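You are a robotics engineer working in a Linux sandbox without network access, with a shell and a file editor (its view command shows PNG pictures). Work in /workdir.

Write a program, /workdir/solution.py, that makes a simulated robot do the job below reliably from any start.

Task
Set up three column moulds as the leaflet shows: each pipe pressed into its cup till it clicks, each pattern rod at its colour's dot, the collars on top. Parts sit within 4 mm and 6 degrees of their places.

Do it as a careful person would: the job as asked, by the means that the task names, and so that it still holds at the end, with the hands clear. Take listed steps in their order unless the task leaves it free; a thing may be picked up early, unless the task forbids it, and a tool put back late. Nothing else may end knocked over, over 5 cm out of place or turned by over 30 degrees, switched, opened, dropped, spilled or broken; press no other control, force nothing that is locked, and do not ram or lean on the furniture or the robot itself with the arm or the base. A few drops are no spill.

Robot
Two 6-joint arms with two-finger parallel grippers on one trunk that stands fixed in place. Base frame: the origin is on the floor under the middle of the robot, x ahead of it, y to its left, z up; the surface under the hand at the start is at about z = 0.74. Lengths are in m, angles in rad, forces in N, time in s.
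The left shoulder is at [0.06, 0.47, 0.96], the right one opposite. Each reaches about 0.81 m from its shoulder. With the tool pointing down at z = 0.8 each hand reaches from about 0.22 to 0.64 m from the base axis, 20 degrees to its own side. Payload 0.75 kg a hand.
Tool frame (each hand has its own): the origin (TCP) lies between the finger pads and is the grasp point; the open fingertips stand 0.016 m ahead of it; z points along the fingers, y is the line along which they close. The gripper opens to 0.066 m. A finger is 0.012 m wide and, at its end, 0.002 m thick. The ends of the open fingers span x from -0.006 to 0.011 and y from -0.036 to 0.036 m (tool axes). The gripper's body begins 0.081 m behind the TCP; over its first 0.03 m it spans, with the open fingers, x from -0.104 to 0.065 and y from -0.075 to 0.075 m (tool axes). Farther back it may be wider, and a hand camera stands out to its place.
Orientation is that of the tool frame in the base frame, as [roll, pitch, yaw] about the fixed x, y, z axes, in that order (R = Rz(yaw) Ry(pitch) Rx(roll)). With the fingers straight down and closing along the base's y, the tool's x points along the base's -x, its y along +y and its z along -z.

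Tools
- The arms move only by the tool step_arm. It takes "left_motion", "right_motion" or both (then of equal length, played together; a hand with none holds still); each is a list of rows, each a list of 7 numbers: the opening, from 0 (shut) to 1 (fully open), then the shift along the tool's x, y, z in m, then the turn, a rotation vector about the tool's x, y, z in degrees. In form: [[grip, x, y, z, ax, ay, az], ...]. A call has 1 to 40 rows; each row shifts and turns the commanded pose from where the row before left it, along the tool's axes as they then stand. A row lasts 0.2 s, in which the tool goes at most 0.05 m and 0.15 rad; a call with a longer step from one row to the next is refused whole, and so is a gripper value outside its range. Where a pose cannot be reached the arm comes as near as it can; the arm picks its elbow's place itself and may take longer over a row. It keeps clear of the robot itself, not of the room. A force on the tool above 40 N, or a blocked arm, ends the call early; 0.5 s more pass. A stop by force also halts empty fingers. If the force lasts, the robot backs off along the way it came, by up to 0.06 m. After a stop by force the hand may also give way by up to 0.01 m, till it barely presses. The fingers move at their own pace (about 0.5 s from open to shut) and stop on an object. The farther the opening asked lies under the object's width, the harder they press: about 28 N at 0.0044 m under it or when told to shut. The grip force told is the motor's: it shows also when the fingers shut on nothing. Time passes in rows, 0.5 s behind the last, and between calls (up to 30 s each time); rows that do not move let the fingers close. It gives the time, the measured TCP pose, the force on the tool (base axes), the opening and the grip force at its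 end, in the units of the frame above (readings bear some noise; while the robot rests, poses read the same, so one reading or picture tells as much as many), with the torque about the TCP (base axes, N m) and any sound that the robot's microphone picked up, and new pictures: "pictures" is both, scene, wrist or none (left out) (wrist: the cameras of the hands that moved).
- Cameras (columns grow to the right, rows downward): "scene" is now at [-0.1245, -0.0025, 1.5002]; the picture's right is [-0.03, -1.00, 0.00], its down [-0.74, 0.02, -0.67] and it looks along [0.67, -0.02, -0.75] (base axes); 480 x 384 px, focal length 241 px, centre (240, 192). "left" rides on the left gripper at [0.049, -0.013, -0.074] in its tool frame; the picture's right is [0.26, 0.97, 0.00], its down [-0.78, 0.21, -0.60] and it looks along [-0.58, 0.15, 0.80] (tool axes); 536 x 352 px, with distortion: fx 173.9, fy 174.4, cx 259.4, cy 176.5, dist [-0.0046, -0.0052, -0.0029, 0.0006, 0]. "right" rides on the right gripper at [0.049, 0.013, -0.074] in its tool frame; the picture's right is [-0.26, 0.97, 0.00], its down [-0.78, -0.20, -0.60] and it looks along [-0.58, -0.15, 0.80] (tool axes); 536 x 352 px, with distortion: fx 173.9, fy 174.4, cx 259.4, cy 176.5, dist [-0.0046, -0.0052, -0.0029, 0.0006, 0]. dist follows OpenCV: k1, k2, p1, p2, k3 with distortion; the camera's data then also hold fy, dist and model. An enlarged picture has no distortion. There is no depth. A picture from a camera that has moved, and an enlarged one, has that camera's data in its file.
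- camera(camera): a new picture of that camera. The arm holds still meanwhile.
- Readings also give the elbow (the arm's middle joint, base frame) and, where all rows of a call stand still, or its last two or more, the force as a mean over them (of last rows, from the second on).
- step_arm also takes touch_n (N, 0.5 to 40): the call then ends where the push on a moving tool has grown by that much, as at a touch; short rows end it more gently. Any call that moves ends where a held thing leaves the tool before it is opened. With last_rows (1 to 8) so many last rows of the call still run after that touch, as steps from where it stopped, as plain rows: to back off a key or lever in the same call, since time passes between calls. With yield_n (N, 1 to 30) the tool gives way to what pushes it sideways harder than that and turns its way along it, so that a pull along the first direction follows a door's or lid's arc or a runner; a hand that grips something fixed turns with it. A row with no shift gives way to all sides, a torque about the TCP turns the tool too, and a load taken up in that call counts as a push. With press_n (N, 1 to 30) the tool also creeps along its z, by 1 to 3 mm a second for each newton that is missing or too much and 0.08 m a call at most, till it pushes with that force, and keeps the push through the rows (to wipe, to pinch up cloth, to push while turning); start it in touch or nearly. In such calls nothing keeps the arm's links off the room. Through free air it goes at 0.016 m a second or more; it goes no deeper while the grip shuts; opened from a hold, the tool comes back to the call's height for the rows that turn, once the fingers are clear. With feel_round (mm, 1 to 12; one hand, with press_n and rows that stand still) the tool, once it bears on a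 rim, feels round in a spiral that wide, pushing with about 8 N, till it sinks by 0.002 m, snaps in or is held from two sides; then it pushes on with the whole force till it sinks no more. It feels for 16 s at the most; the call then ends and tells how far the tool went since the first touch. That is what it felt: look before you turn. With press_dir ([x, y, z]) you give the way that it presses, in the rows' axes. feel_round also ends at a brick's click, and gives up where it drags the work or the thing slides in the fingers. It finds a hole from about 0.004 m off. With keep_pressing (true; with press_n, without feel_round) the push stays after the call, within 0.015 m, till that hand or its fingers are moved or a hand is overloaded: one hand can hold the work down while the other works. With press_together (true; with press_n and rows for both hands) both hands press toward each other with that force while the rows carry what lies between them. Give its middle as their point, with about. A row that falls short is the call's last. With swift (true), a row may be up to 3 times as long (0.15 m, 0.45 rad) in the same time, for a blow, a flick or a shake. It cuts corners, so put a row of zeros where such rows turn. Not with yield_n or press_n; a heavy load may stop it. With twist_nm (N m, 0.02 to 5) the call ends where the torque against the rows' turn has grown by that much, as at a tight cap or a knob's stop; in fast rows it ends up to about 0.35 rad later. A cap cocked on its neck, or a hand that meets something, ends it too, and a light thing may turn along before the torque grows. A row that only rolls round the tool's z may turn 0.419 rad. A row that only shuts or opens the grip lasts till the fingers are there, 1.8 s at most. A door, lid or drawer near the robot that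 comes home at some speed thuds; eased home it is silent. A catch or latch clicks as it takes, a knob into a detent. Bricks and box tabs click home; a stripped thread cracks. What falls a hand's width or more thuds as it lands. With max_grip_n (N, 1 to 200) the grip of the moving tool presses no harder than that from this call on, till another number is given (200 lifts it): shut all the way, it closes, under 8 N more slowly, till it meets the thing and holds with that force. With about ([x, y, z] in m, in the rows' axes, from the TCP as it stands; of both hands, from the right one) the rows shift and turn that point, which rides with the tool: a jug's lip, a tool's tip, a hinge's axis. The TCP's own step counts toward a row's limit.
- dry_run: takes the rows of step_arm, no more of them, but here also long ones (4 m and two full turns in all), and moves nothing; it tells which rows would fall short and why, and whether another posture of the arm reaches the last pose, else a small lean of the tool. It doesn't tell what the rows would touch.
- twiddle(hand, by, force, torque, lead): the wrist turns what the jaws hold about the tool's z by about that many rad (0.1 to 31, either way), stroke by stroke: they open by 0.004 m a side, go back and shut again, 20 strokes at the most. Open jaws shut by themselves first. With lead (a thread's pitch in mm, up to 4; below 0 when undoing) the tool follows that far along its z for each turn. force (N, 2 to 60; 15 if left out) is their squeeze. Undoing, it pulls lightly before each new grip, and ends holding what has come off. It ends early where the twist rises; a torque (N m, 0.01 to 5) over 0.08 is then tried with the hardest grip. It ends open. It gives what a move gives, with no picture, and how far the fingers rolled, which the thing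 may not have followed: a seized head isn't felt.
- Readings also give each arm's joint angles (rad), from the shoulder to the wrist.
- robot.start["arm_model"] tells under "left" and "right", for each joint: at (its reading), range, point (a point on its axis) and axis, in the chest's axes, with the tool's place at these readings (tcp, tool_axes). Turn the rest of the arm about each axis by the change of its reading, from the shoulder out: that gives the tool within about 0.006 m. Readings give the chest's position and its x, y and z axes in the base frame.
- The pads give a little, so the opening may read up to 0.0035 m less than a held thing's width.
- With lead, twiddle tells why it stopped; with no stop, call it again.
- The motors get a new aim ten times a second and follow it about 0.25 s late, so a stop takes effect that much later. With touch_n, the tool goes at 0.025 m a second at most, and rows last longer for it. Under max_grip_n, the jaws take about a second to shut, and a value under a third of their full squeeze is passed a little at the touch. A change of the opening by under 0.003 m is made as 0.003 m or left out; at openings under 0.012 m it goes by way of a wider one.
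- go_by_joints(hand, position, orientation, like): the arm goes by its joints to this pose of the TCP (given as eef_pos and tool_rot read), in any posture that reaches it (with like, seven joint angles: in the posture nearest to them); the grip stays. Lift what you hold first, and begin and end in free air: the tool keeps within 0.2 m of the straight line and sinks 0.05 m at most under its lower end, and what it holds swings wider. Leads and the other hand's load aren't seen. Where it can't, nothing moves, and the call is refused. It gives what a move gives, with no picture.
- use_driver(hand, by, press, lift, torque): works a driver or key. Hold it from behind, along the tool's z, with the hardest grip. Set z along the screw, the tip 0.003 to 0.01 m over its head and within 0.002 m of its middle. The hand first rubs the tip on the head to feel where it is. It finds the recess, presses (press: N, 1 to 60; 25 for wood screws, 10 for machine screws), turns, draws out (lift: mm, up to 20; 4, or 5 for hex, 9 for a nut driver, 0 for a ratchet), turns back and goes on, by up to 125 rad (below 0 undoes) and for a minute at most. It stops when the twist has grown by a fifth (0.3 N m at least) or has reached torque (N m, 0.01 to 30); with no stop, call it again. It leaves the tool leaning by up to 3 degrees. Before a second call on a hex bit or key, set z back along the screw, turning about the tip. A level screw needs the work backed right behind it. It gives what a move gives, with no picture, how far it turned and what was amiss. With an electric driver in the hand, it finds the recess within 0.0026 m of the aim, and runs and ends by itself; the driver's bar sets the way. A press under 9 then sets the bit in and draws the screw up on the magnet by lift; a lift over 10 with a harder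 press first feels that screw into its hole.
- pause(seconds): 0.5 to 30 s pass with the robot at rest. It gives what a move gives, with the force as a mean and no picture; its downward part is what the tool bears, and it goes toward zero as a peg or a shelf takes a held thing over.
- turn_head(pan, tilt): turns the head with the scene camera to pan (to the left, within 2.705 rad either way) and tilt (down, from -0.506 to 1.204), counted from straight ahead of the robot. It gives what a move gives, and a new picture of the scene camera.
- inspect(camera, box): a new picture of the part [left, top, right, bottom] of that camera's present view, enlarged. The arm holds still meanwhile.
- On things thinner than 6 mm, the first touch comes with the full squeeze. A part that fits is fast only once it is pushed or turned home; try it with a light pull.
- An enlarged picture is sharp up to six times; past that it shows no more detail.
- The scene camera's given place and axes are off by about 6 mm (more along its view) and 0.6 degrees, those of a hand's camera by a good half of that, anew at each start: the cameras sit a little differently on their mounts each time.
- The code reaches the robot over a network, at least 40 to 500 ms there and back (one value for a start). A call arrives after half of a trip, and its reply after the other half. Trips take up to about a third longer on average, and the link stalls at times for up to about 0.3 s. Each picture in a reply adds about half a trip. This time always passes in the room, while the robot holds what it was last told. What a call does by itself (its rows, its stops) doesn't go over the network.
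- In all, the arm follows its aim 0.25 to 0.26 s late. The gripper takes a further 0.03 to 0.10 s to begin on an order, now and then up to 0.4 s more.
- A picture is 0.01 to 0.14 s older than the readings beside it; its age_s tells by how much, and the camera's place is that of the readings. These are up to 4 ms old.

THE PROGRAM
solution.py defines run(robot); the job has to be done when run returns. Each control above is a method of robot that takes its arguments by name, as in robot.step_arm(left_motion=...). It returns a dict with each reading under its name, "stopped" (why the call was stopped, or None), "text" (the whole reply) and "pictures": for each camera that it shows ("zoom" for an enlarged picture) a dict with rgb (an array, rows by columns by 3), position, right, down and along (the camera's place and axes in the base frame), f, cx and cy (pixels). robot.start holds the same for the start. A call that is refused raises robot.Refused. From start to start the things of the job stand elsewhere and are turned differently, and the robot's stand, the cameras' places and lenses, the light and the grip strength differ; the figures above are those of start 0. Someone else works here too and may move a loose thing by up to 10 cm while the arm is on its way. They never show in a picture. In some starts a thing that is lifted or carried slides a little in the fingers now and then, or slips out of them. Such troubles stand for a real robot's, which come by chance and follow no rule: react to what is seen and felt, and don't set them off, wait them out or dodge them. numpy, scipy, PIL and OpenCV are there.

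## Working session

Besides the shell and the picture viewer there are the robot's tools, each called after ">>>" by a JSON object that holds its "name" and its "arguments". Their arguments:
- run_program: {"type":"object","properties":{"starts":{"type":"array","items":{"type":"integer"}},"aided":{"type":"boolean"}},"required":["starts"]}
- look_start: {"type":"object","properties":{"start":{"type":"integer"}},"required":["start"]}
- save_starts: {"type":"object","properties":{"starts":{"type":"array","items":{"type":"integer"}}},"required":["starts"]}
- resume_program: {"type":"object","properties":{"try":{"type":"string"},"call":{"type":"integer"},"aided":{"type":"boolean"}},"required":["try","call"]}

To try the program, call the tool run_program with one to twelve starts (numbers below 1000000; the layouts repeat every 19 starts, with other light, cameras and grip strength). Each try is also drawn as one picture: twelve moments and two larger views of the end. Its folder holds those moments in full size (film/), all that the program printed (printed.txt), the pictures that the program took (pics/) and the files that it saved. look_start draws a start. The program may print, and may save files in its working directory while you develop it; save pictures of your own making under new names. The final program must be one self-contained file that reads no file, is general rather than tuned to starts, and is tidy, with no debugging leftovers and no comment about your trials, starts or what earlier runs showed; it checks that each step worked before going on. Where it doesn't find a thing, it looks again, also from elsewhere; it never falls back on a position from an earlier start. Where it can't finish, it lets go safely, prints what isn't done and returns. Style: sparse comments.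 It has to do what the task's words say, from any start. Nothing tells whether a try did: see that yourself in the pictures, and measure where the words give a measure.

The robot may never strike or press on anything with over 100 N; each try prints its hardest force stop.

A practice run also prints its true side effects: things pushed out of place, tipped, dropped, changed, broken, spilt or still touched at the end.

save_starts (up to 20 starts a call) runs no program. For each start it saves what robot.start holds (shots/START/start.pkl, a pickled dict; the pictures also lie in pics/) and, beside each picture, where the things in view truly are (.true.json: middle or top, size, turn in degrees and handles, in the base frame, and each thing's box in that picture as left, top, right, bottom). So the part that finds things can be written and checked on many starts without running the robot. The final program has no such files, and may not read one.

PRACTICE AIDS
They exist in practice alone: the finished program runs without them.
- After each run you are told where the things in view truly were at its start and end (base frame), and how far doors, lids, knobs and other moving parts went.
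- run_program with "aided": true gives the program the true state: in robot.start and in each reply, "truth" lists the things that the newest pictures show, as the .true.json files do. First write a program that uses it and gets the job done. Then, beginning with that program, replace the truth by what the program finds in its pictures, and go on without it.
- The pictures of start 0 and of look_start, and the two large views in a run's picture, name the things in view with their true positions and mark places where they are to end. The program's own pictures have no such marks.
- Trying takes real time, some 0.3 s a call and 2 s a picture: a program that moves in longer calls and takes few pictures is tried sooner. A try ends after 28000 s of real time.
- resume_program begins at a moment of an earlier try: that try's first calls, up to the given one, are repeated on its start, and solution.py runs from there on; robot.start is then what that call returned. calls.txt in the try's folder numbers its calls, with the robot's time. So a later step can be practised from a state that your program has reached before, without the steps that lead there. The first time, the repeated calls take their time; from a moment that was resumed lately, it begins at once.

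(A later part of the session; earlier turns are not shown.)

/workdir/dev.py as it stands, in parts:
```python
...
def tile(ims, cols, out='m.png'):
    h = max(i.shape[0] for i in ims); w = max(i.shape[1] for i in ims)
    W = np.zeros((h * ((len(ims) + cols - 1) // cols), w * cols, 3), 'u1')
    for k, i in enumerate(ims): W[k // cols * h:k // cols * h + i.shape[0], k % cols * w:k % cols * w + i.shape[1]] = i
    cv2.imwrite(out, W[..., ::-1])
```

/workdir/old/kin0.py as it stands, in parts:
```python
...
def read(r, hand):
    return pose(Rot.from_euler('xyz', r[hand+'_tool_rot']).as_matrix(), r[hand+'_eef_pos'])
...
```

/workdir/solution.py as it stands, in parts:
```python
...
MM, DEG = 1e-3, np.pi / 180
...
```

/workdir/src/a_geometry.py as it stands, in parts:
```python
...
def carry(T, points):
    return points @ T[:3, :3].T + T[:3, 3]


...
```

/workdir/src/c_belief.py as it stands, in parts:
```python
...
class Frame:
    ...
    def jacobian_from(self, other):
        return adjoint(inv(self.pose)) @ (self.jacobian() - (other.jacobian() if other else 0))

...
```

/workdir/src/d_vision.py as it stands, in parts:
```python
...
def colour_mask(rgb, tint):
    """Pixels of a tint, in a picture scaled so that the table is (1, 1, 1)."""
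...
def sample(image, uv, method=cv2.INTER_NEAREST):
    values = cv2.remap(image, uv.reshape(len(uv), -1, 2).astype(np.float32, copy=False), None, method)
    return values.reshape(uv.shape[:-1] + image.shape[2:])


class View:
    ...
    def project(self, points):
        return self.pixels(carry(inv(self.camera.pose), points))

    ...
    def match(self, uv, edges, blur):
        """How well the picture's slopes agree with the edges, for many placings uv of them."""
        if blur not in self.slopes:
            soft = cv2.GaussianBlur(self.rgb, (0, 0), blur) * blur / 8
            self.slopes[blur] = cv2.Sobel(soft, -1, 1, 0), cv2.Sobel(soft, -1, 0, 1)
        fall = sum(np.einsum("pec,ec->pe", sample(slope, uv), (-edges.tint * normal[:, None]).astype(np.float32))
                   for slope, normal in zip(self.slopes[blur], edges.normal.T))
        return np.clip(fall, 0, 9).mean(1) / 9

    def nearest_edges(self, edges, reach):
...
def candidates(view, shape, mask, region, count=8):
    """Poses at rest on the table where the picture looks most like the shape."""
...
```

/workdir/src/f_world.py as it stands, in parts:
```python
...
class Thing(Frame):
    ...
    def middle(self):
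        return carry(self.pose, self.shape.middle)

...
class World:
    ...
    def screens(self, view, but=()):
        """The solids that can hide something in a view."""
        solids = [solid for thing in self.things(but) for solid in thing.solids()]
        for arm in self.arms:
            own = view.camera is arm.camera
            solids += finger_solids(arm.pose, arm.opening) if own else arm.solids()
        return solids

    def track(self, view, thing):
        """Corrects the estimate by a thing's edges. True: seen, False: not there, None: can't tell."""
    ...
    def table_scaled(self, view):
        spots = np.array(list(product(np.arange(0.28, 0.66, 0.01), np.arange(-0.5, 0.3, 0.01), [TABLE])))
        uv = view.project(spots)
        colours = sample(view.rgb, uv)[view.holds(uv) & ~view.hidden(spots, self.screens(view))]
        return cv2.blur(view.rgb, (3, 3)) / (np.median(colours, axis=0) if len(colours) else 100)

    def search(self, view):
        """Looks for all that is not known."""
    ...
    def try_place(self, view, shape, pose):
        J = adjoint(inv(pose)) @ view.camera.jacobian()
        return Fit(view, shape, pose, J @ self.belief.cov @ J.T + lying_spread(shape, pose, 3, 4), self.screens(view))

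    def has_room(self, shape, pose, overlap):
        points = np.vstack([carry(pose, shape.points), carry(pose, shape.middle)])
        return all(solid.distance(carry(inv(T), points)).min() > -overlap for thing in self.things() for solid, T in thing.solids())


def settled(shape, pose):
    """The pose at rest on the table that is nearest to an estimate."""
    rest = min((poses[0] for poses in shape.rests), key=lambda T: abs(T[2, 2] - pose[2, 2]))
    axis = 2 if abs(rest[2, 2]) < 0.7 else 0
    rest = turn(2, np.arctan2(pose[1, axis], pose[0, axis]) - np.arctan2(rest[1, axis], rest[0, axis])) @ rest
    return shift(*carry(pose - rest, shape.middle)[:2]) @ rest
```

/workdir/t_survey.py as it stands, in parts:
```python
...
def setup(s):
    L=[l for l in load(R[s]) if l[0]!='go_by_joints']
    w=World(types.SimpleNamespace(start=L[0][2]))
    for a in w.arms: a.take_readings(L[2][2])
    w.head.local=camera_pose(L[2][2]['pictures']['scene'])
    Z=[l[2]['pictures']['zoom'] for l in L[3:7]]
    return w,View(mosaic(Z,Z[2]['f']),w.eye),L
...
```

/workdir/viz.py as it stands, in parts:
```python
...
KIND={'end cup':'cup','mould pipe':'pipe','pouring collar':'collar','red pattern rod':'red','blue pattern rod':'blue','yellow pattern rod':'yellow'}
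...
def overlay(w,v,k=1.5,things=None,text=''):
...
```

```bash
cd /workdir && cat src/g_plan.py src/z_dev.py dev.py viz.py t_survey.py
```

```text
# ---------------------------------------------------------------- grasps and paths

class Part:
    """How a kind of part is held and fitted. Heights are in mm over the board's foot, or over the part's own."""

    def __init__(self, width, grips, tilts, seat, mouth, clear):
        self.width, self.grips, self.tilts = width * MM, np.array(grips) * MM, np.array(tilts) * DEG
        self.seat, self.mouth, self.clear = seat * MM, mouth * MM, clear * MM


PARTS = {"cup": Part(58, [17], range(0, 51, 10), seat=12.5, mouth=18.5, clear=18.5),
         "pipe": Part(50, [40, 55, 70, 85], range(0, 81, 10), seat=15.5, mouth=34.5, clear=34.5),
         "rod": Part(14, [129], range(0, 51, 10), seat=15.5, mouth=115.5, clear=115.5),
         "collar": Part(58, [19], range(0, 51, 10), seat=107.5, mouth=115.5, clear=155.5)}
SPINS = turn(2, np.arange(0, 360, 12) * DEG)
END_OVER_END = shift(z=0.1) @ turn(1, np.pi)


def grasp(height, tilt):
    """The tool's pose in a part's frame."""
    return shift(z=height) @ turn(1, np.pi - tilt) @ shift(*-PINCH)


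def strain(q):
    room = np.minimum(q - LOW, HIGH - q)
    cost = (1 - np.clip(room / [0.3, 0.12, 0.4, 0.4, 0.45, 0.3], 0, 1)) ** 2 @ [1, 1.5, 2.5, 1, 1.5, 1]
    return np.where(room.min(-1) > 0, cost + 0.12 * q[..., 3] ** 2 + 0.06 * q[..., 5] ** 2, np.inf)


def gap(solids, points):
    near = points[norm(points - solids[0][1][:3, 3], axis=1) < 0.33]
    return min(solid.distance(carry(inv(T), near)).min() for solid, T in solids) if len(near) else 1.0


def headroom(solids):
    """Height over the table and over the robot's own platform."""
    corners = np.vstack([carry(T, solid.corners) for solid, T in solids])
    return np.minimum(corners[:, 2] - TABLE, np.maximum(corners[:, 0] - 0.2, corners[:, 2] - 0.84)).min()


def cloud(things):
    return np.vstack([np.zeros((0, 3))] + [carry(thing.pose, thing.shape.points) for thing in things])


class Site:
    """A place where a part is picked up or put down, with what stands around it."""

    def __init__(self, world, thing, poses, rise, snug=()):
        self.poses, self.rise, self.shape, self.clutter = poses, rise, thing.shape, world.clutter
        self.others, self.snug = cloud(world.things([thing, *snug])), cloud(snug)
        self.best = {}

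    def stance(self, arm, hold):
        """The cost and the tool pose of the best way round to hold the part here."""
        key = arm, hold.tobytes()
        if key not in self.best:
            tools = np.vstack([pose @ SPINS @ hold for pose in self.poses])
            q = arm.joints_for(tools)
            costs = np.maximum(strain(q), strain(arm.joints_for(shift(z=self.rise) @ tools)))
            costs[np.abs(tools[:, 2, 1]) > 0.55] = np.inf
            costs += 3 * tools[:, 2, 1] ** 2
            best = np.inf, None
            for i in np.argsort(costs):
                if costs[i] >= best[0]:
                    break
                cost = costs[i] + self.crowding(arm_solids(arm.frames(q[i]), FULL_OPENING)[:-3] + arm.solids(q[i])[-2:])
                best = (cost, tools[i]) if cost < best[0] else best
            self.best[key] = best
        return self.best[key]

    def crowding(self, solids):
        if headroom(solids[:2]) < 2 * MM:
            return np.inf
        room = min(headroom(solids[2:]), gap(solids, self.others), gap(solids[4:], self.snug))
        if room < 3 * MM:
            return np.inf
        return 4 * max(0, 1 - room / 0.022) ** 2 + 0.7 * max(0, 1 - gap(solids, self.clutter) / 0.015) ** 2


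def holds_of(shape):
    part = PARTS[shape.name]
    holds = [grasp(height, tilt) for height, tilt in product(part.grips, part.tilts)]
    return [hold for hold in holds if gap([(solid, hold) for solid in HAND_BODY], shape.points) > 12 * MM]


def fitting_cost(arm, shape, hold):
    """A part is fitted best with an upright hand whose camera sees its lower end."""
    seen = carry(inv(hold @ arm.camera.local), circle(16) * 0.024)
    out = np.clip((np.abs(seen[:, 1]) / seen[:, 2] - 0.85) / 0.15, 0, 1).mean()
    return 1.5 * out + 1.2 * (1 + hold[2, 2])


def pick_site(world, thing):
    poses = [thing.pose] + ([thing.pose @ END_OVER_END] if thing.shape is PIPE else [])
    return Site(world, thing, poses, 0.045)


def slot_site(world, thing, slot):
    part = PARTS[thing.shape.name]
    snug = [world.board] + [other for other in world.things([thing]) if other.slot == slot]
    return Site(world, thing, [world.board.pose @ shift(*SLOTS[slot], part.seat)], part.clear - part.seat + 0.015, snug)


def free_sites(world, thing, count=10):
    """Upright places on bare table, near both shoulders and well apart from everything."""
    spots = np.array(list(product(np.arange(0.28, 0.6, 0.015), np.arange(-0.5, 0.4, 0.015))))
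    taken = np.vstack([cloud(world.things([thing])), world.clutter])[:, :2]
    room = cKDTree(taken).query(spots)[0]
    reach = np.hypot(spots[:, 0] - 0.06, np.abs(spots[:, 1]) + 0.47)
    chosen = []
    for i in np.argsort(np.maximum(reach, 0.56) - 1.5 * np.minimum(room, 0.085)):
        if room[i] > 0.045 and len(chosen) < count and all(norm(spots[i] - other) > 0.05 for other in chosen):
            chosen.append(spots[i])
    return [Site(world, thing, [shift(*spot, TABLE)], 0.045) for spot in chosen]


def best_move(world, thing, source, target, fitted):
    """(cost, arm, hold) for taking a part from one site to another."""
    best = np.inf, None, None
    for arm, hold in product(world.arms, holds_of(thing.shape)):
        cost = fitting_cost(arm, thing.shape, hold) if fitted else 0.4 * (1 + hold[2, 2])
        for site in (source, target):
            if cost < best[0]:
                cost += site.stance(arm, hold)[0]
        best = (cost, arm, hold) if cost < best[0] else best
    return best


def plan_move(world, things, slot):
    """The next move toward filling a slot: (thing, arm, hold, source, target, whether the target is the slot)."""
    options = []
    for thing in things:
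        source, goal = pick_site(world, thing), slot_site(world, thing, slot)
        cost, arm, hold = best_move(world, thing, source, goal, True)
        options.append((cost - 2 * thing.moves, thing, arm, hold, source, goal, True))
    for _, thing, _, _, source, goal, _ in list(options):
        for spot in free_sites(world, thing) if min(option[0] for option in options) > 1.8 else []:
            second = best_move(world, thing, spot, goal, True)[0] + 1.5
            if second < min(option[0] for option in options):
                first, arm, hold = best_move(world, thing, source, spot, False)
                options.append((first + second, thing, arm, hold, source, spot, False))
    best = min(options, key=lambda option: option[0])
    return best[1:] if best[0] < np.inf else None


def plan_path(world, arm, goal):
    """Joint angles that lead to a tool pose over the lowest level that is clear."""
    points = cloud(world.things([arm.held]))

    def room(q):
        frames = arm.frames(q)
        solids = arm_solids(frames, arm.opening)
        solids = solids[:-3] + solids[-2:] + [(solid, frames[6] @ arm.held.local) for solid in (arm.held.shape.solids if arm.held else [])]
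        return min(headroom(solids), gap(solids, points), gap(solids, world.clutter) + 0.01)

    def raised(T, level):
        heights = np.linspace(T[2, 3], level, 1 + int(np.ceil(max(level - T[2, 3], 0) / 0.04)))
        return [np.clip(arm.joints_for(shift(z=z - T[2, 3]) @ T), LOW, HIGH) for z in heights]

    best = -np.inf, None
    for level in np.arange(min(arm.pose[2, 3], goal[2, 3]), 1.16, 0.03):
        up, down = raised(arm.pose, level), raised(goal, level)[::-1]
        count = 3 + int(np.abs(down[0] - up[-1]) @ [0.6, 0.5, 0.4, 0.15, 0.25, 0.08] / 0.02)
        least = 0.028
        for q in np.linspace(up[-1], down[0], count):
            least = min(least, room(q))
            if least <= best[0]:
                break
        best = (least, up[1:] + down) if least > best[0] + 0.001 else best
        if least >= 0.028:
            break
    if best[0] < 0.003:
        raise Setback("no clear way")
    return best[1]


import pickle as _pickle, time as _time, traceback as _tb
_run = run
class _Log:
    def __init__(s, robot):
        s._r = robot; s.Refused = robot.Refused; s.start = robot.start; s._f = open('log.pkl', 'wb'); s._n = 0; s._t = _time.time()
        s._put('start', {}, robot.start)
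    def _put(s, name, kw, r):
        if isinstance(r, dict):
            r = dict(r); r['pictures'] = {c: {k: (cv2.imencode('.png', v)[1] if k == 'rgb' else v) for k, v in p.items()} for c, p in (r.get('pictures') or {}).items()}
        _pickle.dump((name, kw, r, _time.time() - s._t), s._f); s._f.flush(); s._n += 1
    def __getattr__(s, name):
        def f(**kw):
            try: r = getattr(s._r, name)(**kw)
            except s.Refused as e:
                s._put(name, kw, str(e)); raise
            s._put(name, kw, r); return r
        return f
def run(robot):
    _run(_Log(robot))
import pickle, glob, cv2, numpy as np, os
np.set_printoptions(precision=2, suppress=True, linewidth=170)
def load(run):
    L = []
    if not os.path.isdir(run): run = sorted(glob.glob(f'runs/{run}*'))[0]
    with open(run + '/log.pkl', 'rb') as f:
        while True:
            try: name, kw, r, t = pickle.load(f)
            except EOFError: break
            if isinstance(r, dict):
                for p in r['pictures'].values(): p['rgb'] = cv2.imdecode(p['rgb'], cv2.IMREAD_COLOR)
            L.append((name, kw, r, t))
    return L
def source(pattern='[a-y]'):
    return '\n\n'.join(open(f).read() for f in sorted(glob.glob(f'src/{pattern}_*.py')))
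def tile(ims, cols, out='m.png'):
    h = max(i.shape[0] for i in ims); w = max(i.shape[1] for i in ims)
    W = np.zeros((h * ((len(ims) + cols - 1) // cols), w * cols, 3), 'u1')
    for k, i in enumerate(ims): W[k // cols * h:k // cols * h + i.shape[0], k % cols * w:k % cols * w + i.shape[1]] = i
    cv2.imwrite(out, W[..., ::-1])
# helpers that need the program's namespace: exec after it
KIND={'end cup':'cup','mould pipe':'pipe','pouring collar':'collar','red pattern rod':'red','blue pattern rod':'blue','yellow pattern rod':'yellow'}
def label(t): return t.shape.tint if t.shape.name=='rod' else t.shape.name
def overlay(w,v,k=1.5,things=None,text=''):
    im=cv2.resize(np.clip(v.rgb,0,255).astype('u1'),None,fx=k,fy=k,interpolation=cv2.INTER_CUBIC)
    for t in things or w.things():
        e=Edges(v,t.shape,t.pose,w.screens(v,[t]))
        if len(e.uv)<2: continue
        off,con=v.nearest_edges(e,2); ok=(con>4)&(np.abs(off)<np.clip(0.6*MM*e.scale,0.8,1.5))
        for p,o in zip(e.uv,ok): cv2.circle(im,tuple(((p+0.5)*k*16-8).astype(int)),14,(0,255,0) if o else (255,0,255),-1,cv2.LINE_AA,4)
    cv2.putText(im,text,(4,14),0,0.5,(255,255,0),1,cv2.LINE_AA)
    return im
def truth_errors(w,truth):
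    out=[]
    for t in w.parts:
        C=[np.array(x['centre']) for x in truth if KIND.get(x['name'])==label(t)]
        if t.known and C: d=min((t.middle-c for c in C),key=norm); out.append((label(t),d/MM))
        elif not t.known: out.append((label(t),None))
    return out
from dev import *
import sys,time,types
exec(source('[a-f]')); exec(open('viz.py').read())
R=[f'runs/007_start{s}' for s in range(10)]+[f'runs/008_start{s}' for s in range(10,19)]
def mosaic(P,f):
    lo=np.min([-np.array([p['cx'],p['cy']])*f/p['f'] for p in P],0); hi=np.max([(np.array([480,384])-[p['cx'],p['cy']])*f/p['f'] for p in P],0)
    size=tuple((hi-lo).astype(int)); out=np.zeros(size[::-1]+(3,),'u1')
    for p in P:
        k=f/p['f']; M=np.array([[k,0,(0.5-p['cx'])*k-lo[0]-0.5],[0,k,(0.5-p['cy'])*k-lo[1]-0.5]])
        cv2.warpAffine(p['rgb'],M,size,out,cv2.INTER_CUBIC,cv2.BORDER_TRANSPARENT)
    return dict(P[0],rgb=out,f=f,cx=-lo[0],cy=-lo[1])
def setup(s):
    L=[l for l in load(R[s]) if l[0]!='go_by_joints']
    w=World(types.SimpleNamespace(start=L[0][2]))
    for a in w.arms: a.take_readings(L[2][2])
    w.head.local=camera_pose(L[2][2]['pictures']['scene'])
    Z=[l[2]['pictures']['zoom'] for l in L[3:7]]
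    return w,View(mosaic(Z,Z[2]['f']),w.eye),L
if __name__=='__main__':
  ims=[]
  for s in map(int,sys.argv[1:]):
    w,v,L=setup(s); t0=time.time(); w.search(v); truth=L[2][2]['truth']+L[0][2]['truth']
    E=truth_errors(w,truth); print(s,'f',int(v.focal[0]),'t%.1f'%(time.time()-t0),'board',w.board.pose[:2,3]/MM,'missing',[n for n,d in E if d is None],'max err %.1f'%max(norm(d) for n,d in E if d is not None),end=' | ')
    ims.append(overlay(w,v,1))
    for l in L[7:9]:
        for a in w.arms:
            a.take_readings(l[2]); hv=View(l[2]['pictures'][a.name],a.camera); m=w.check_mount(hv,a)
            res=[w.track(hv,t) for t in w.things()]; print(int(m),''.join({True:'+',False:'X',None:'.'}[r] for r in res),end=' ')
            if len(sys.argv)==2: ims.append(overlay(w,hv,1.4))
    D=np.array([d for n,d in truth_errors(w,truth) if d is not None]); print('| mean',D.mean(0)[:2],'sd',D.std(0)[:2])
  tile(ims,2 if len(sys.argv)==2 else 3)
```

```bash
cd /workdir && export OMP_NUM_THREADS=1 && python3 t_survey.py 2 5 6 7 18 4
```

```text
2 f 709 t7.6 board [ 514.42 -126.37] missing ['cup'] max err 10.0 | 1 ...+...+++++ 1 ++++++++...+ 1 +........+.. 1 +.+.+++..... | mean [ 4.55 -5.71] sd [1.52 1.46]
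5 f 706 t6.3 board [ 512.3  -235.55] missing ['pipe'] max err 19.3 | 1 .......+++++ 1 ++++.+.+.... 1 +.......++++ 1 +++..++..+.+ | mean [  2.61 -14.16] sd [2.9  2.28]
6 f 709 t6.4 board [ 513.12 -332.52] missing ['cup'] max err 16.0 | 1 .........+++ 1 ++..++++++.+ 1 ..........++ 1 +++.+++...++ | mean [  4.19 -12.01] sd [1.2  0.92]
7 f 709 t7.7 board [ 511.54 -168.26] missing ['cup'] max err 6.2 | 1 .+.....+.+++ 1 ++.+++.++... 1 ++.......+.+ 1 +++.+++..+.+ | mean [1.68 2.1 ] sd [2.02 1.05]
18 f 716 t5.4 board [506.12 -25.28] missing ['cup'] max err 7.7 | 1 +.....+++.++ 1 .+++++++.... 1 +.+......+.+ 1 +++..++..... | mean [-3.15 -5.66] sd [0.66 0.89]
4 f 708 t7.1 board [498.02 -25.5 ] missing [] max err 14.2 | 1 +.+....++++++ 1 .+++++++..... 1 +++..+..+++++ 1 +++.++...+... | mean [-10.25  -5.3 ] sd [1.52 1.1 ]
```

View /workdir/start0/pics/000_scene.png

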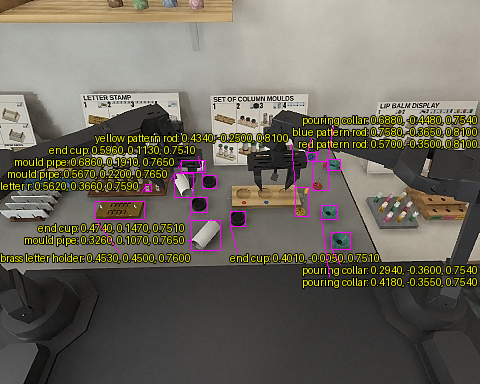

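View /workdir/m.png

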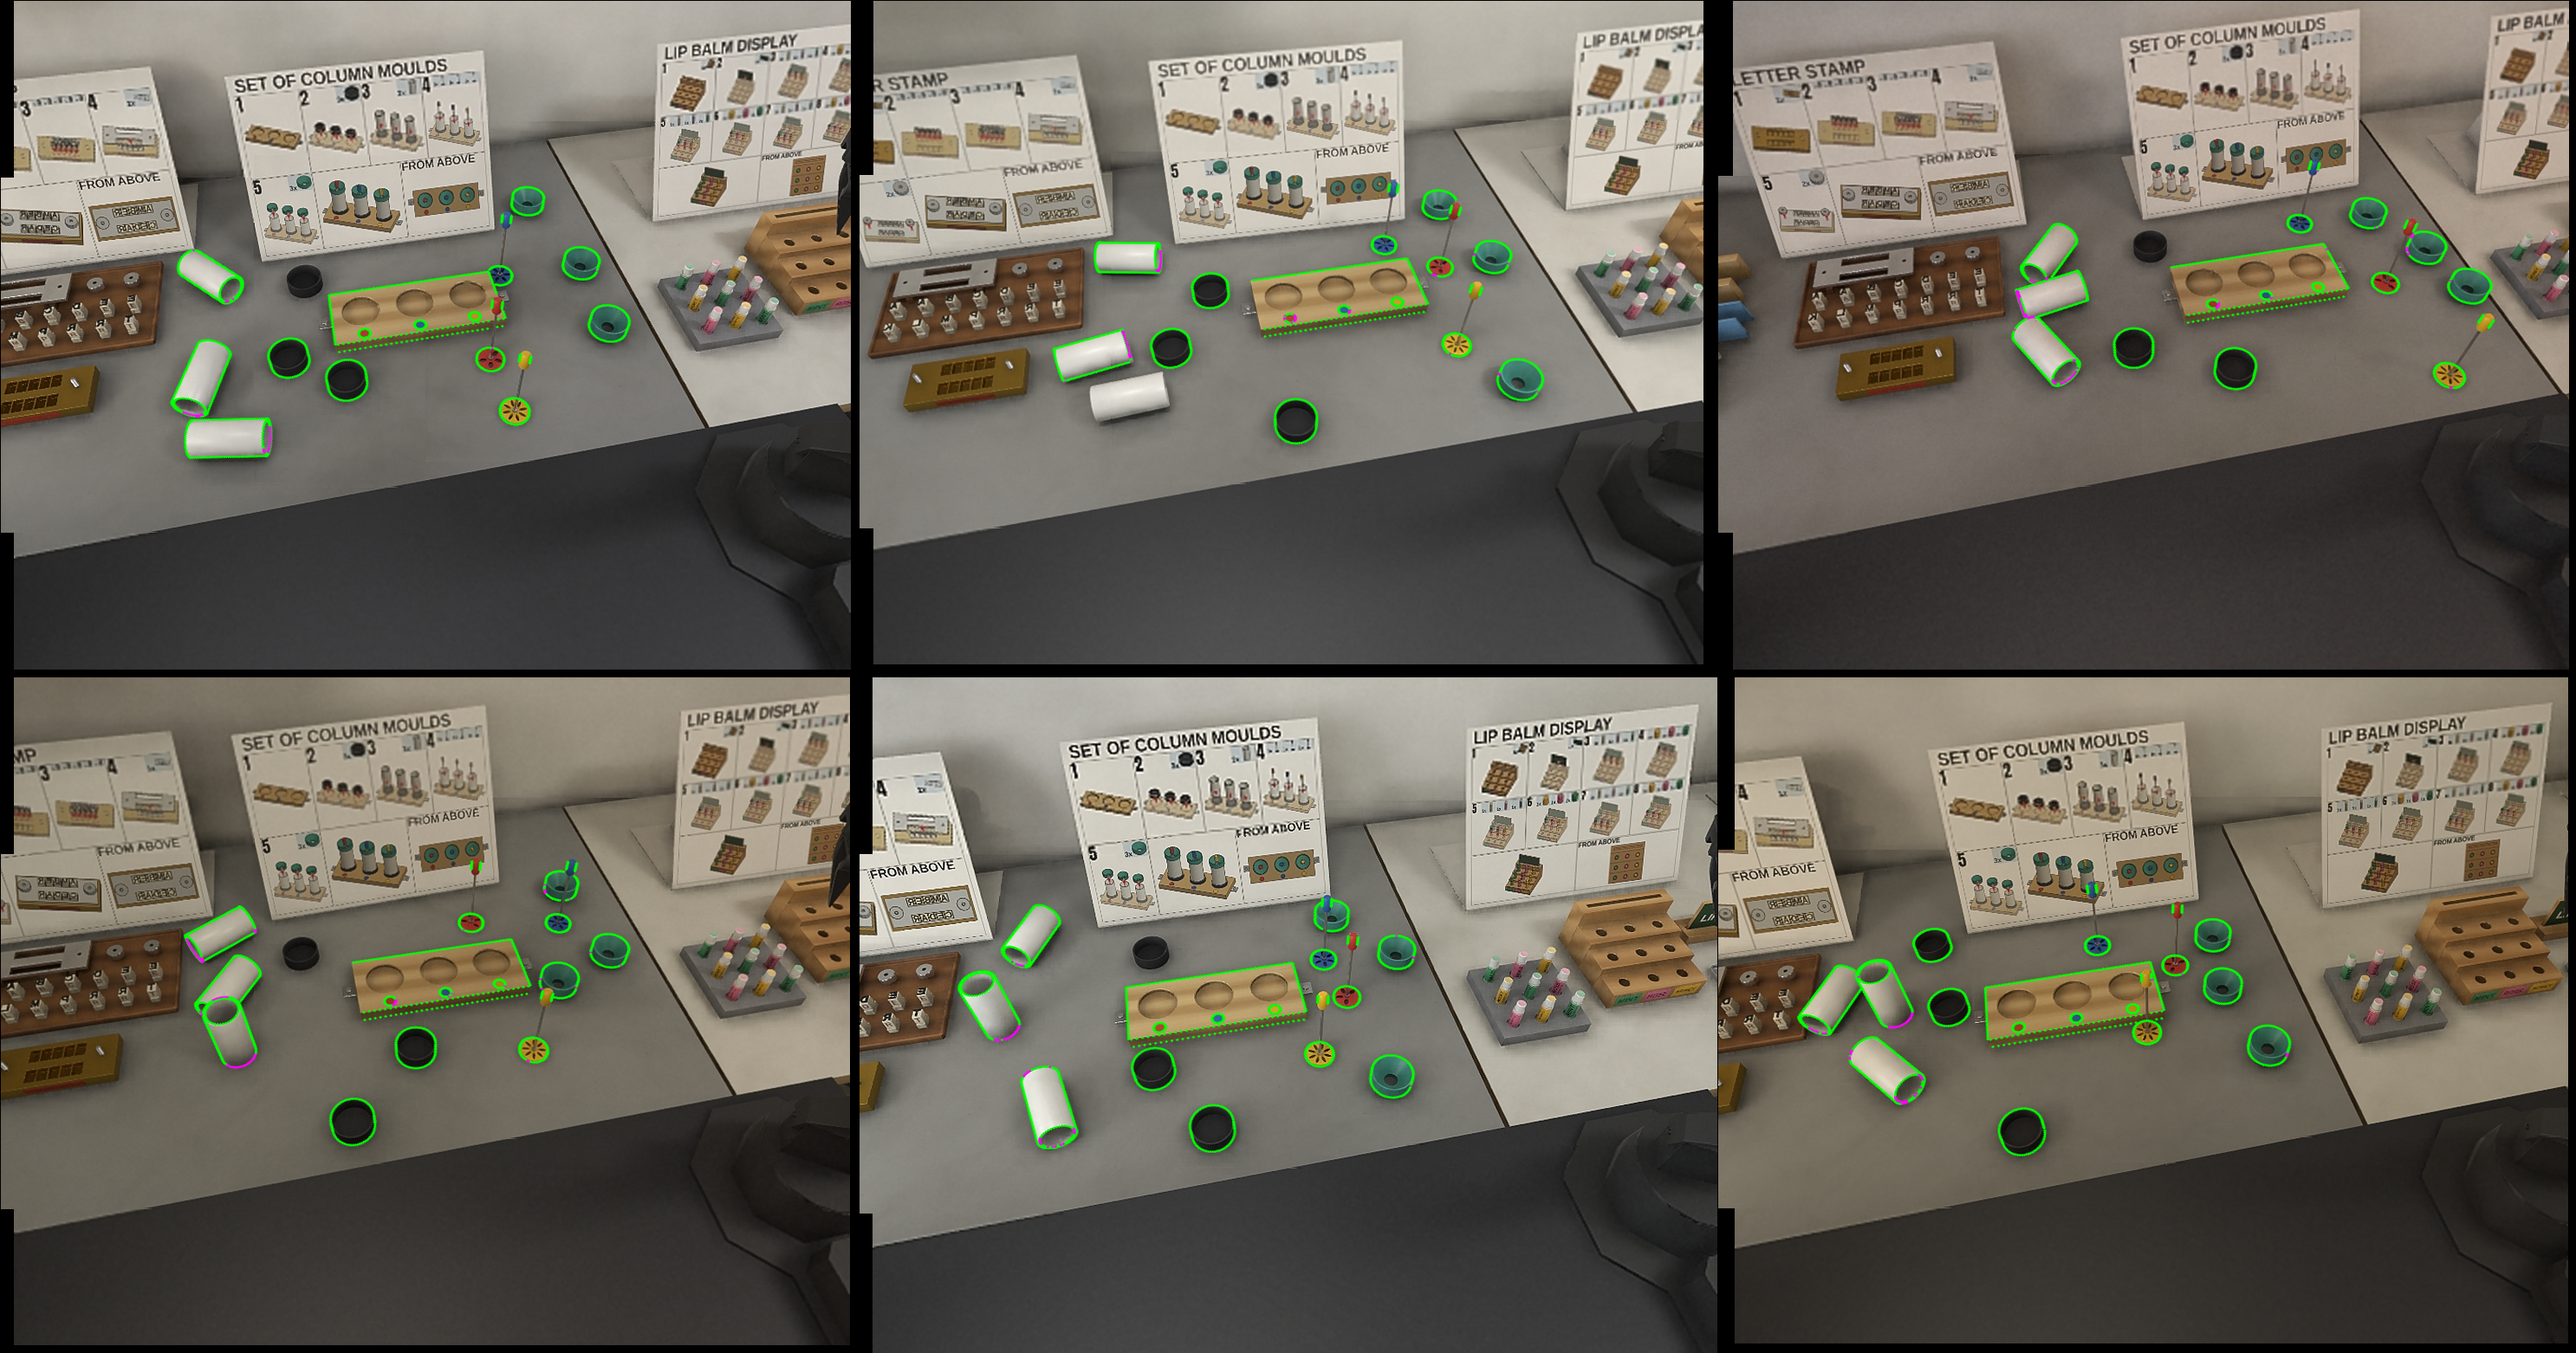

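```bash
cd /workdir && export OMP_NUM_THREADS=1 && cat > t_miss.py <<'E'
from t_survey import *
for s,shape in ((2,CUP),(6,CUP),(18,CUP),(5,PIPE)):
    w,v,L=setup(s); w.search(v); rgb=w.table_scaled(v)
    truth=L[2][2]['truth']
    print(s,[np.round(x['centre'],3).tolist() for x in truth if KIND.get(x['name'])==shape.name])
    for x in truth:
        if KIND.get(x['name'])==shape.name: print('   colour',sample(rgb,v.project(np.array([x['centre']]))))
    for p in candidates(v,shape,colour_mask(rgb,shape.tint),WORKSPACE,12):
        f=w.try_place(v,shape,p); print('  ',carry(p,shape.middle).round(3),'q %.2f share %.2f'%(f.quality,f.share),w.has_room(shape,p,6*MM), f.share and w.has_room(shape,f.pose,3*MM))
E
python3 t_miss.py
```

```text
2 [[0.394, 0.005, 0.751], [0.452, 0.086, 0.751], [0.608, 0.051, 0.751]]
   colour [[0.3  0.3  0.32]]
   colour [[0.29 0.29 0.31]]
   colour [[0.24 0.25 0.27]]
   [ 0.39 -0.    0.75] q 0.00 share 0.00 False 0
   [0.45 0.08 0.75] q 0.00 share 0.00 False 0
   [0.6  0.04 0.75] q 1.00 share 1.00 True True
   [0.64 0.41 0.75] q 0.37 share 1.00 True True
   [0.64 0.5  0.75] q 0.49 share 0.81 True True
   [0.47 0.44 0.75] q 0.31 share 1.00 True True
   [0.73 0.53 0.75] q 0.28 share 0.68 True True
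   [0.51 0.46 0.75] q 0.29 share 1.00 True True
6 [[0.35, -0.234, 0.751], [0.417, -0.096, 0.751], [0.624, -0.165, 0.751]]
   colour [[0.31 0.3  0.32]]
   colour [[0.27 0.27 0.29]]
   colour [[0.24 0.23 0.25]]
   [ 0.34 -0.24  0.75] q 0.00 share 0.00 False 0
   [ 0.41 -0.11  0.75] q 0.00 share 0.00 False 0
   [ 0.62 -0.17  0.75] q 1.00 share 1.00 True True
   [0.63 0.29 0.75] q 0.37 share 1.00 True True
   [0.62 0.37 0.75] q 0.24 share 1.00 True True
   [0.63 0.21 0.75] q 0.41 share 1.00 True True
   [0.47 0.23 0.75] q 0.36 share 1.00 True True
   [0.6  0.36 0.75] q 0.37 share 1.00 True True
   [0.5  0.26 0.75] q 0.19 share 1.00 True True
18 [[0.291, 0.01, 0.751], [0.403, 0.082, 0.751], [0.639, 0.072, 0.751]]
   colour [[0.33 0.34 0.36]]
   colour [[0.3  0.3  0.32]]
   colour [[0.26 0.26 0.28]]
   [0.28 0.   0.75] q 0.00 share 0.00 False 0
   [0.39 0.08 0.75] q 0.00 share 0.00 False 0
   [0.62 0.06 0.75] q 0.59 share 1.00 True True
   [0.66 0.5  0.75] q 0.43 share 0.78 True True
5 [[0.368, 0.116, 0.765], [0.452, 0.167, 0.765], [0.65, 0.11, 0.765]]
   colour [[1.68 1.69 1.72]]
   colour [[1.7  1.71 1.74]]
   colour [[1.6  1.61 1.63]]
   [0.46 0.16 0.77] q 0.00 share 0.00 False 0
   [0.38 0.11 0.77] q 0.31 share 1.00 True True
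   [0.66 0.09 0.77] q 0.00 share 0.00 False 0
   [ 0.7  -0.28  0.77] q 0.20 share 1.00 True True
   [ 0.7  -0.13  0.77] q 0.59 share 1.00 True True
   [ 0.7  -0.33  0.77] q 0.26 share 0.77 True True
   [ 0.73 -0.01  0.79] q 0.50 share 1.00 True True
   [0.46 0.16 0.77] q 0.25 share 0.55 False False
   [0.62 0.44 0.77] q 0.37 share 1.00 True True
   [0.73 0.18 0.77] q 0.62 share 0.88 True True
   [0.47 0.13 0.77] q 0.05 share 0.29 False False
   [ 0.42 -0.74  0.77] q 0.35 share 1.00 True True
```

```bash
cd /workdir && export OMP_NUM_THREADS=1 && cat > t_miss.py <<'E'
from t_survey import *
ims=[]
for s,shape,k in ((2,CUP,2),(6,CUP,2),(18,CUP,2),(5,PIPE,1)):
    w,v,L=setup(s); w.search(v); rgb=w.table_scaled(v)
    p=candidates(v,shape,colour_mask(rgb,shape.tint),WORKSPACE,12)[k]
    t=[t for t in w.parts if not t.known][0]
    f=w.try_place(v,shape,p); print(s,'first',f.quality,f.change/MM,f.surprise)
    def crop(pose):
        t.put(None,pose,np.zeros((6,6))); u=v.project(t.middle[None])[0]*4; im=overlay(w,v,4,[t]); return im[int(u[1])-200:int(u[1])+200,int(u[0])-220:int(u[0])+220]
    ims+= [crop(p),crop(f.pose)]
    t.lay(settled(shape,f.pose),4,4); J=t.jacobian_from(v.camera); g=Fit(v,shape,t.pose,J@w.belief.cov@J.T,w.screens(v,[t])); print('  second',g.quality,g.share,g.change/MM,g.surprise, w.track(v,t))
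    ims+=[crop(g.pose)]
tile(ims,3)
E
python3 t_miss.py
```

```text
2 first 1.0 [12.79  2.36 -0.66  0.03  0.63 -1.1 ] 3.751476109122424
  second 1.0 1.0 [ 0.44  0.03 -1.04 -0.39  1.34  0.09] 0.2736036376132375 True
6 first 1.0 [11.6  -3.57 -1.15 -0.08  0.17 -2.3 ] 3.2972444740220976
  second 1.0 1.0 [ 0.29 -0.06 -1.35 -0.47  0.93  0.02] 0.3521200736804047 True
18 first 0.5897435897435898 [ 4.45  3.39  0.19 -0.06 -0.7   0.55] 1.7711259875228262
  second 1.0 1.0 [10.32  1.17 -0.79 -0.12  1.   -0.43] 2.2746713557425777 True
5 first 0.31451612903225806 [ 0.62  5.45 -0.38 84.34  0.4  -0.35] 1.320651569535281
  second 0.9206349206349206 1.0 [ -2.1   18.68   0.59 178.48  -0.43   1.36] 3.232625318801576 True
```

View /workdir/m.png

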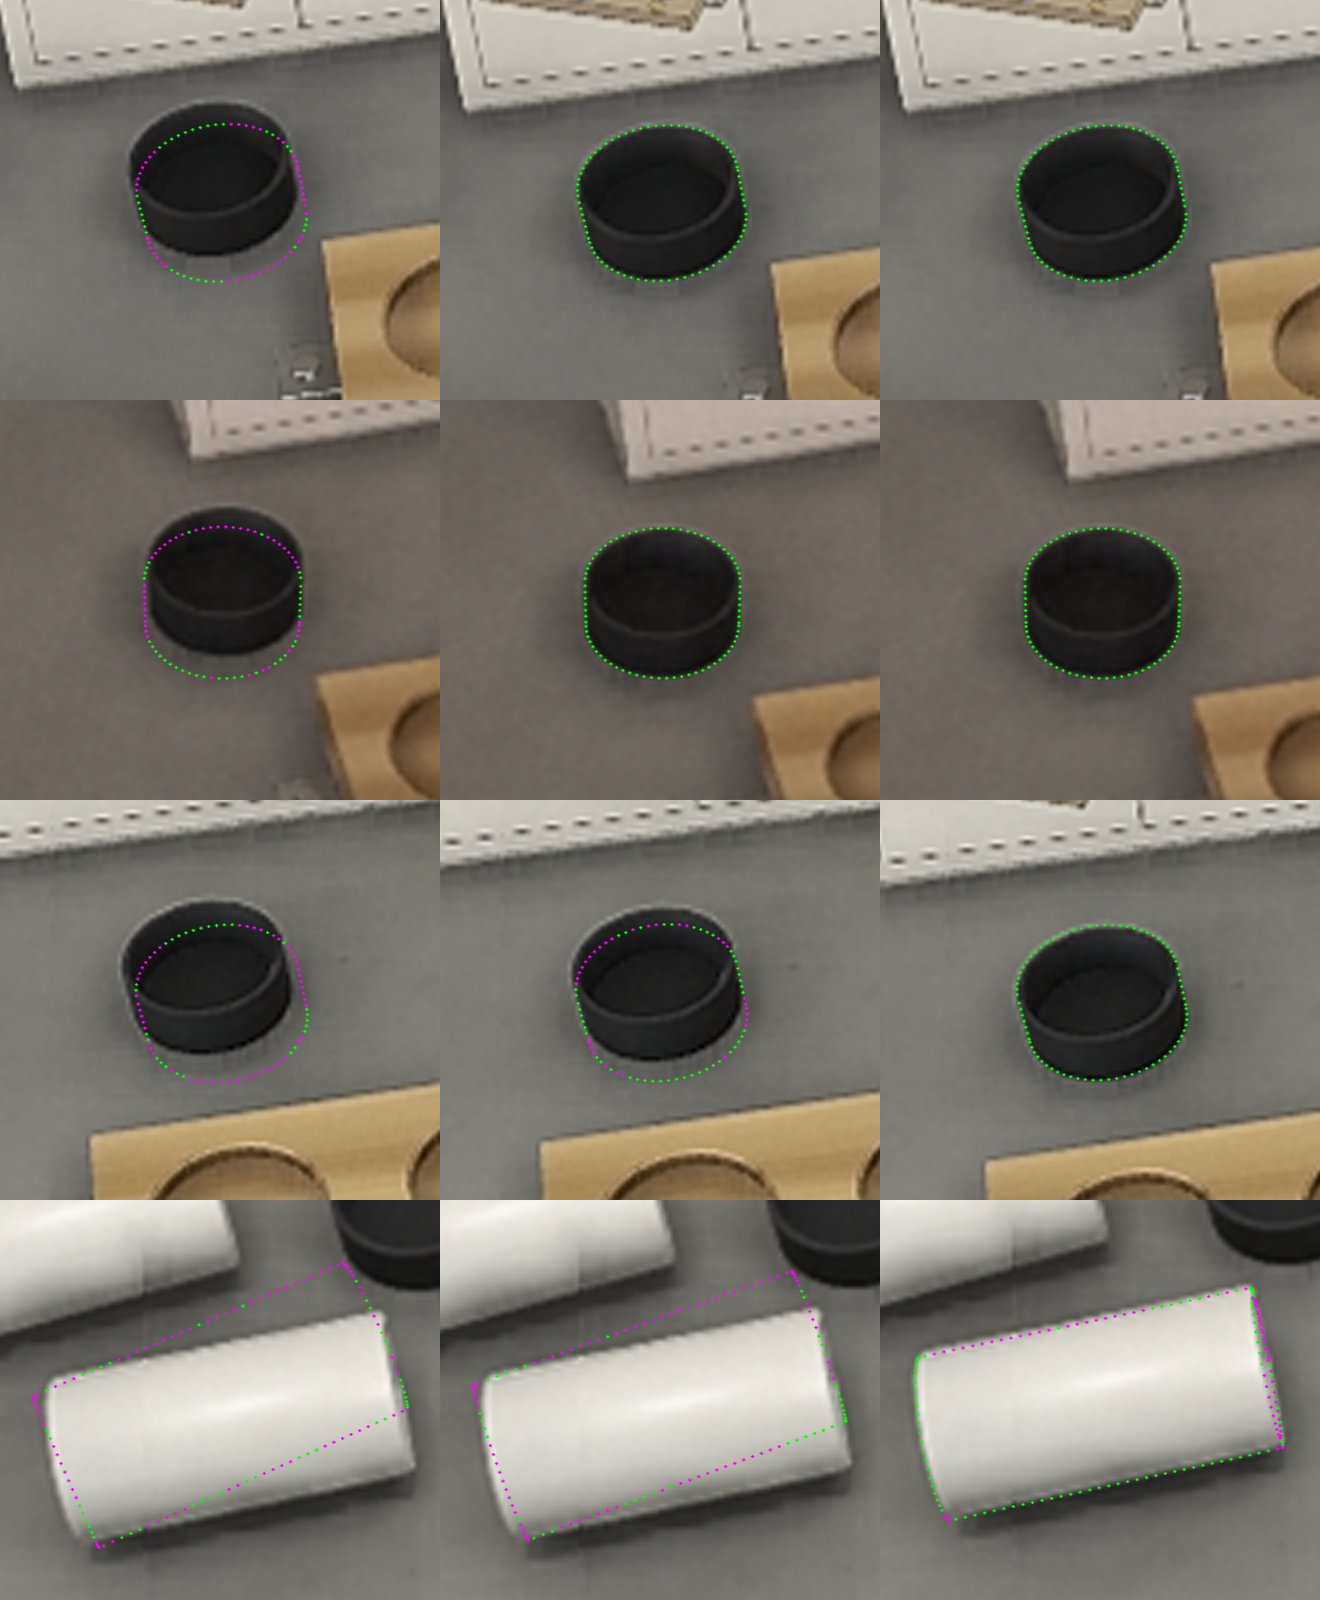

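```bash
cd /workdir && export OMP_NUM_THREADS=1 && python3 - <<'E'
s=open('src/d_vision.py').read()
s=s.replace("        return np.clip(fall, 0, 9).mean(1) / 9\n","        return 1.3 * (1 - 7 / (7 + np.maximum(fall, 0))).mean(1)\n")
open('src/d_vision.py','w').write(s)
E
(python3 t_survey.py 0 1 2 3 4 5 6 7 8 9 > o1.txt &  python3 t_survey.py 10 11 12 13 14 15 16 17 18 > o2.txt; wait); cat o1.txt o2.txt
```

```text
0 f 711 t7.4 board [ 515.43 -126.73] missing [] max err 10.9 | 1 +.+....++++++ 1 ++++++...++.. 1 +......++..++ 1 +++.+.+.+...+ | mean [ 5.77 -6.5 ] sd [1.55 1.25]
1 f 712 t6.6 board [518.18 -18.37] missing [] max err 12.6 | 1 ++...+.++++++ 1 .++++++..+... 1 +++.+..++.++. 1 +++.++.+..... | mean [8.37 1.23] sd [1.99 1.35]
2 f 709 t7.7 board [ 514.37 -126.34] missing [] max err 10.0 | 1 ...+...++++++ 1 +++++++..++.. 1 +......+....+ 1 +.+.++++..... | mean [ 4.67 -5.74] sd [1.53 1.46]
3 f 710 t7.0 board [ 501.11 -173.91] missing [] max err 10.1 | 1 .......+..+++ 1 +++++..++++.. 1 +......+...++ 1 +++.+.++...++ | mean [-7.51 -3.12] sd [0.57 0.79]
4 f 708 t8.0 board [498.29 -25.49] missing [] max err 14.0 | 1 +.+....++++++ 1 .++++++..+... 1 +++..+.++.+++ 1 +++.++.+..... | mean [-10.01  -5.29] sd [1.54 1.1 ]
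5 f 706 t8.2 board [ 512.46 -235.53] missing [] max err 19.4 | 1 .......++++++ 1 +++++....+..+ 1 +......++.++. 1 +++.+.++...+. | mean [  3.   -13.94] sd [2.98 2.33]
6 f 709 t6.8 board [ 513.38 -332.53] missing [] max err 16.1 | 1 .......+..+++ 1 ++..+++++++.+ 1 .......+...++ 1 +++.++++...++ | mean [  4.44 -11.79] sd [0.9  1.14]
7 f 709 t8.4 board [ 511.62 -168.09] missing [] max err 6.2 | 1 .+.....+.++++ 1 ++.+++..++... 1 ++.....+..+.+ 1 +++.++++..+.+ | mean [1.64 2.26] sd [1.93 1.08]
8 f 709 t7.3 board [ 560.97 -123.05] missing [] max err 4.7 | 1 +.+...+++.+++ 1 +++++.+..+... 1 +++....++.+.+ 1 +++.++++..... | mean [ 1.48 -3.09] sd [0.96 0.91]
9 f 711 t6.3 board [510.38 -13.64] missing [] max err 8.3 | 1 +......+++++. 1 .++++++..+... 1 +.+.+..++.++. 1 +.+.++....... | mean [1.43 6.08] sd [0.52 0.81]
10 f 711 t6.5 board [ 499.83 -319.86] missing [] max err 10.5 | 1 .......+..+++ 1 ++.+++++.+++. 1 .......++.+.+ 1 ++++.++++.+.+ | mean [-9.26  0.57] sd [0.54 1.09]
11 f 711 t8.8 board [ 511.19 -169.65] missing [] max err 5.6 | 1 .......+.++++ 1 ++++++...++.. 1 +.+....+.+.++ 1 +++++.++.+... | mean [1.96 0.42] sd [1.7  1.52]
12 f 716 t8.1 board [ 562.33 -230.21] missing [] max err 12.6 | 1 +++....++.+++ 1 +++++++.++.+. 1 +......+.++++ 1 ++++++.+....+ | mean [ 2.82 -9.39] sd [0.63 1.06]
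13 f 712 t7.5 board [ 514.75 -229.38] missing [] max err 14.8 | 1 .......++++++ 1 +.++++.+.+... 1 +......++..++ 1 +++.++.++...+ | mean [ 4.57 -8.49] sd [2.06 1.28]
14 f 713 t9.1 board [ 513.5 -217.7] missing [] max err 7.7 | 1 +.....+++++++ 1 ++++++..+++.. 1 +......+...++ 1 +.+.++...+.+. | mean [3.88 1.91] sd [2.22 0.99]
15 f 710 t8.1 board [517.13 -20.64] missing [] max err 10.0 | 1 +.+..+.++++++ 1 .++++++..+... 1 ++.....++.+.. 1 ++...+++..... | mean [ 7.23 -0.69] sd [0.71 0.84]
16 f 710 t6.8 board [502.24 -25.2 ] missing [] max err 10.5 | 1 +.+....+++.++ 1 .++++++..+... 1 +.++..+++.+++ 1 +.++..++..... | mean [-6.93 -5.37] sd [1.3  0.74]
17 f 711 t6.2 board [512.71 -13.39] missing [] max err 8.8 | 1 +.+...+++++++ 1 .++++++..++.. 1 +++....++..++ 1 +++..+++..... | mean [2.96 6.01] sd [1.01 1.15]
18 f 716 t7.4 board [506.27 -25.25] missing [] max err 7.7 | 1 +.....++++.++ 1 .++++++.+.... 1 +.+....+..+.+ 1 +++..+++..... | mean [-3.02 -5.59] sd [0.66 0.92]
```

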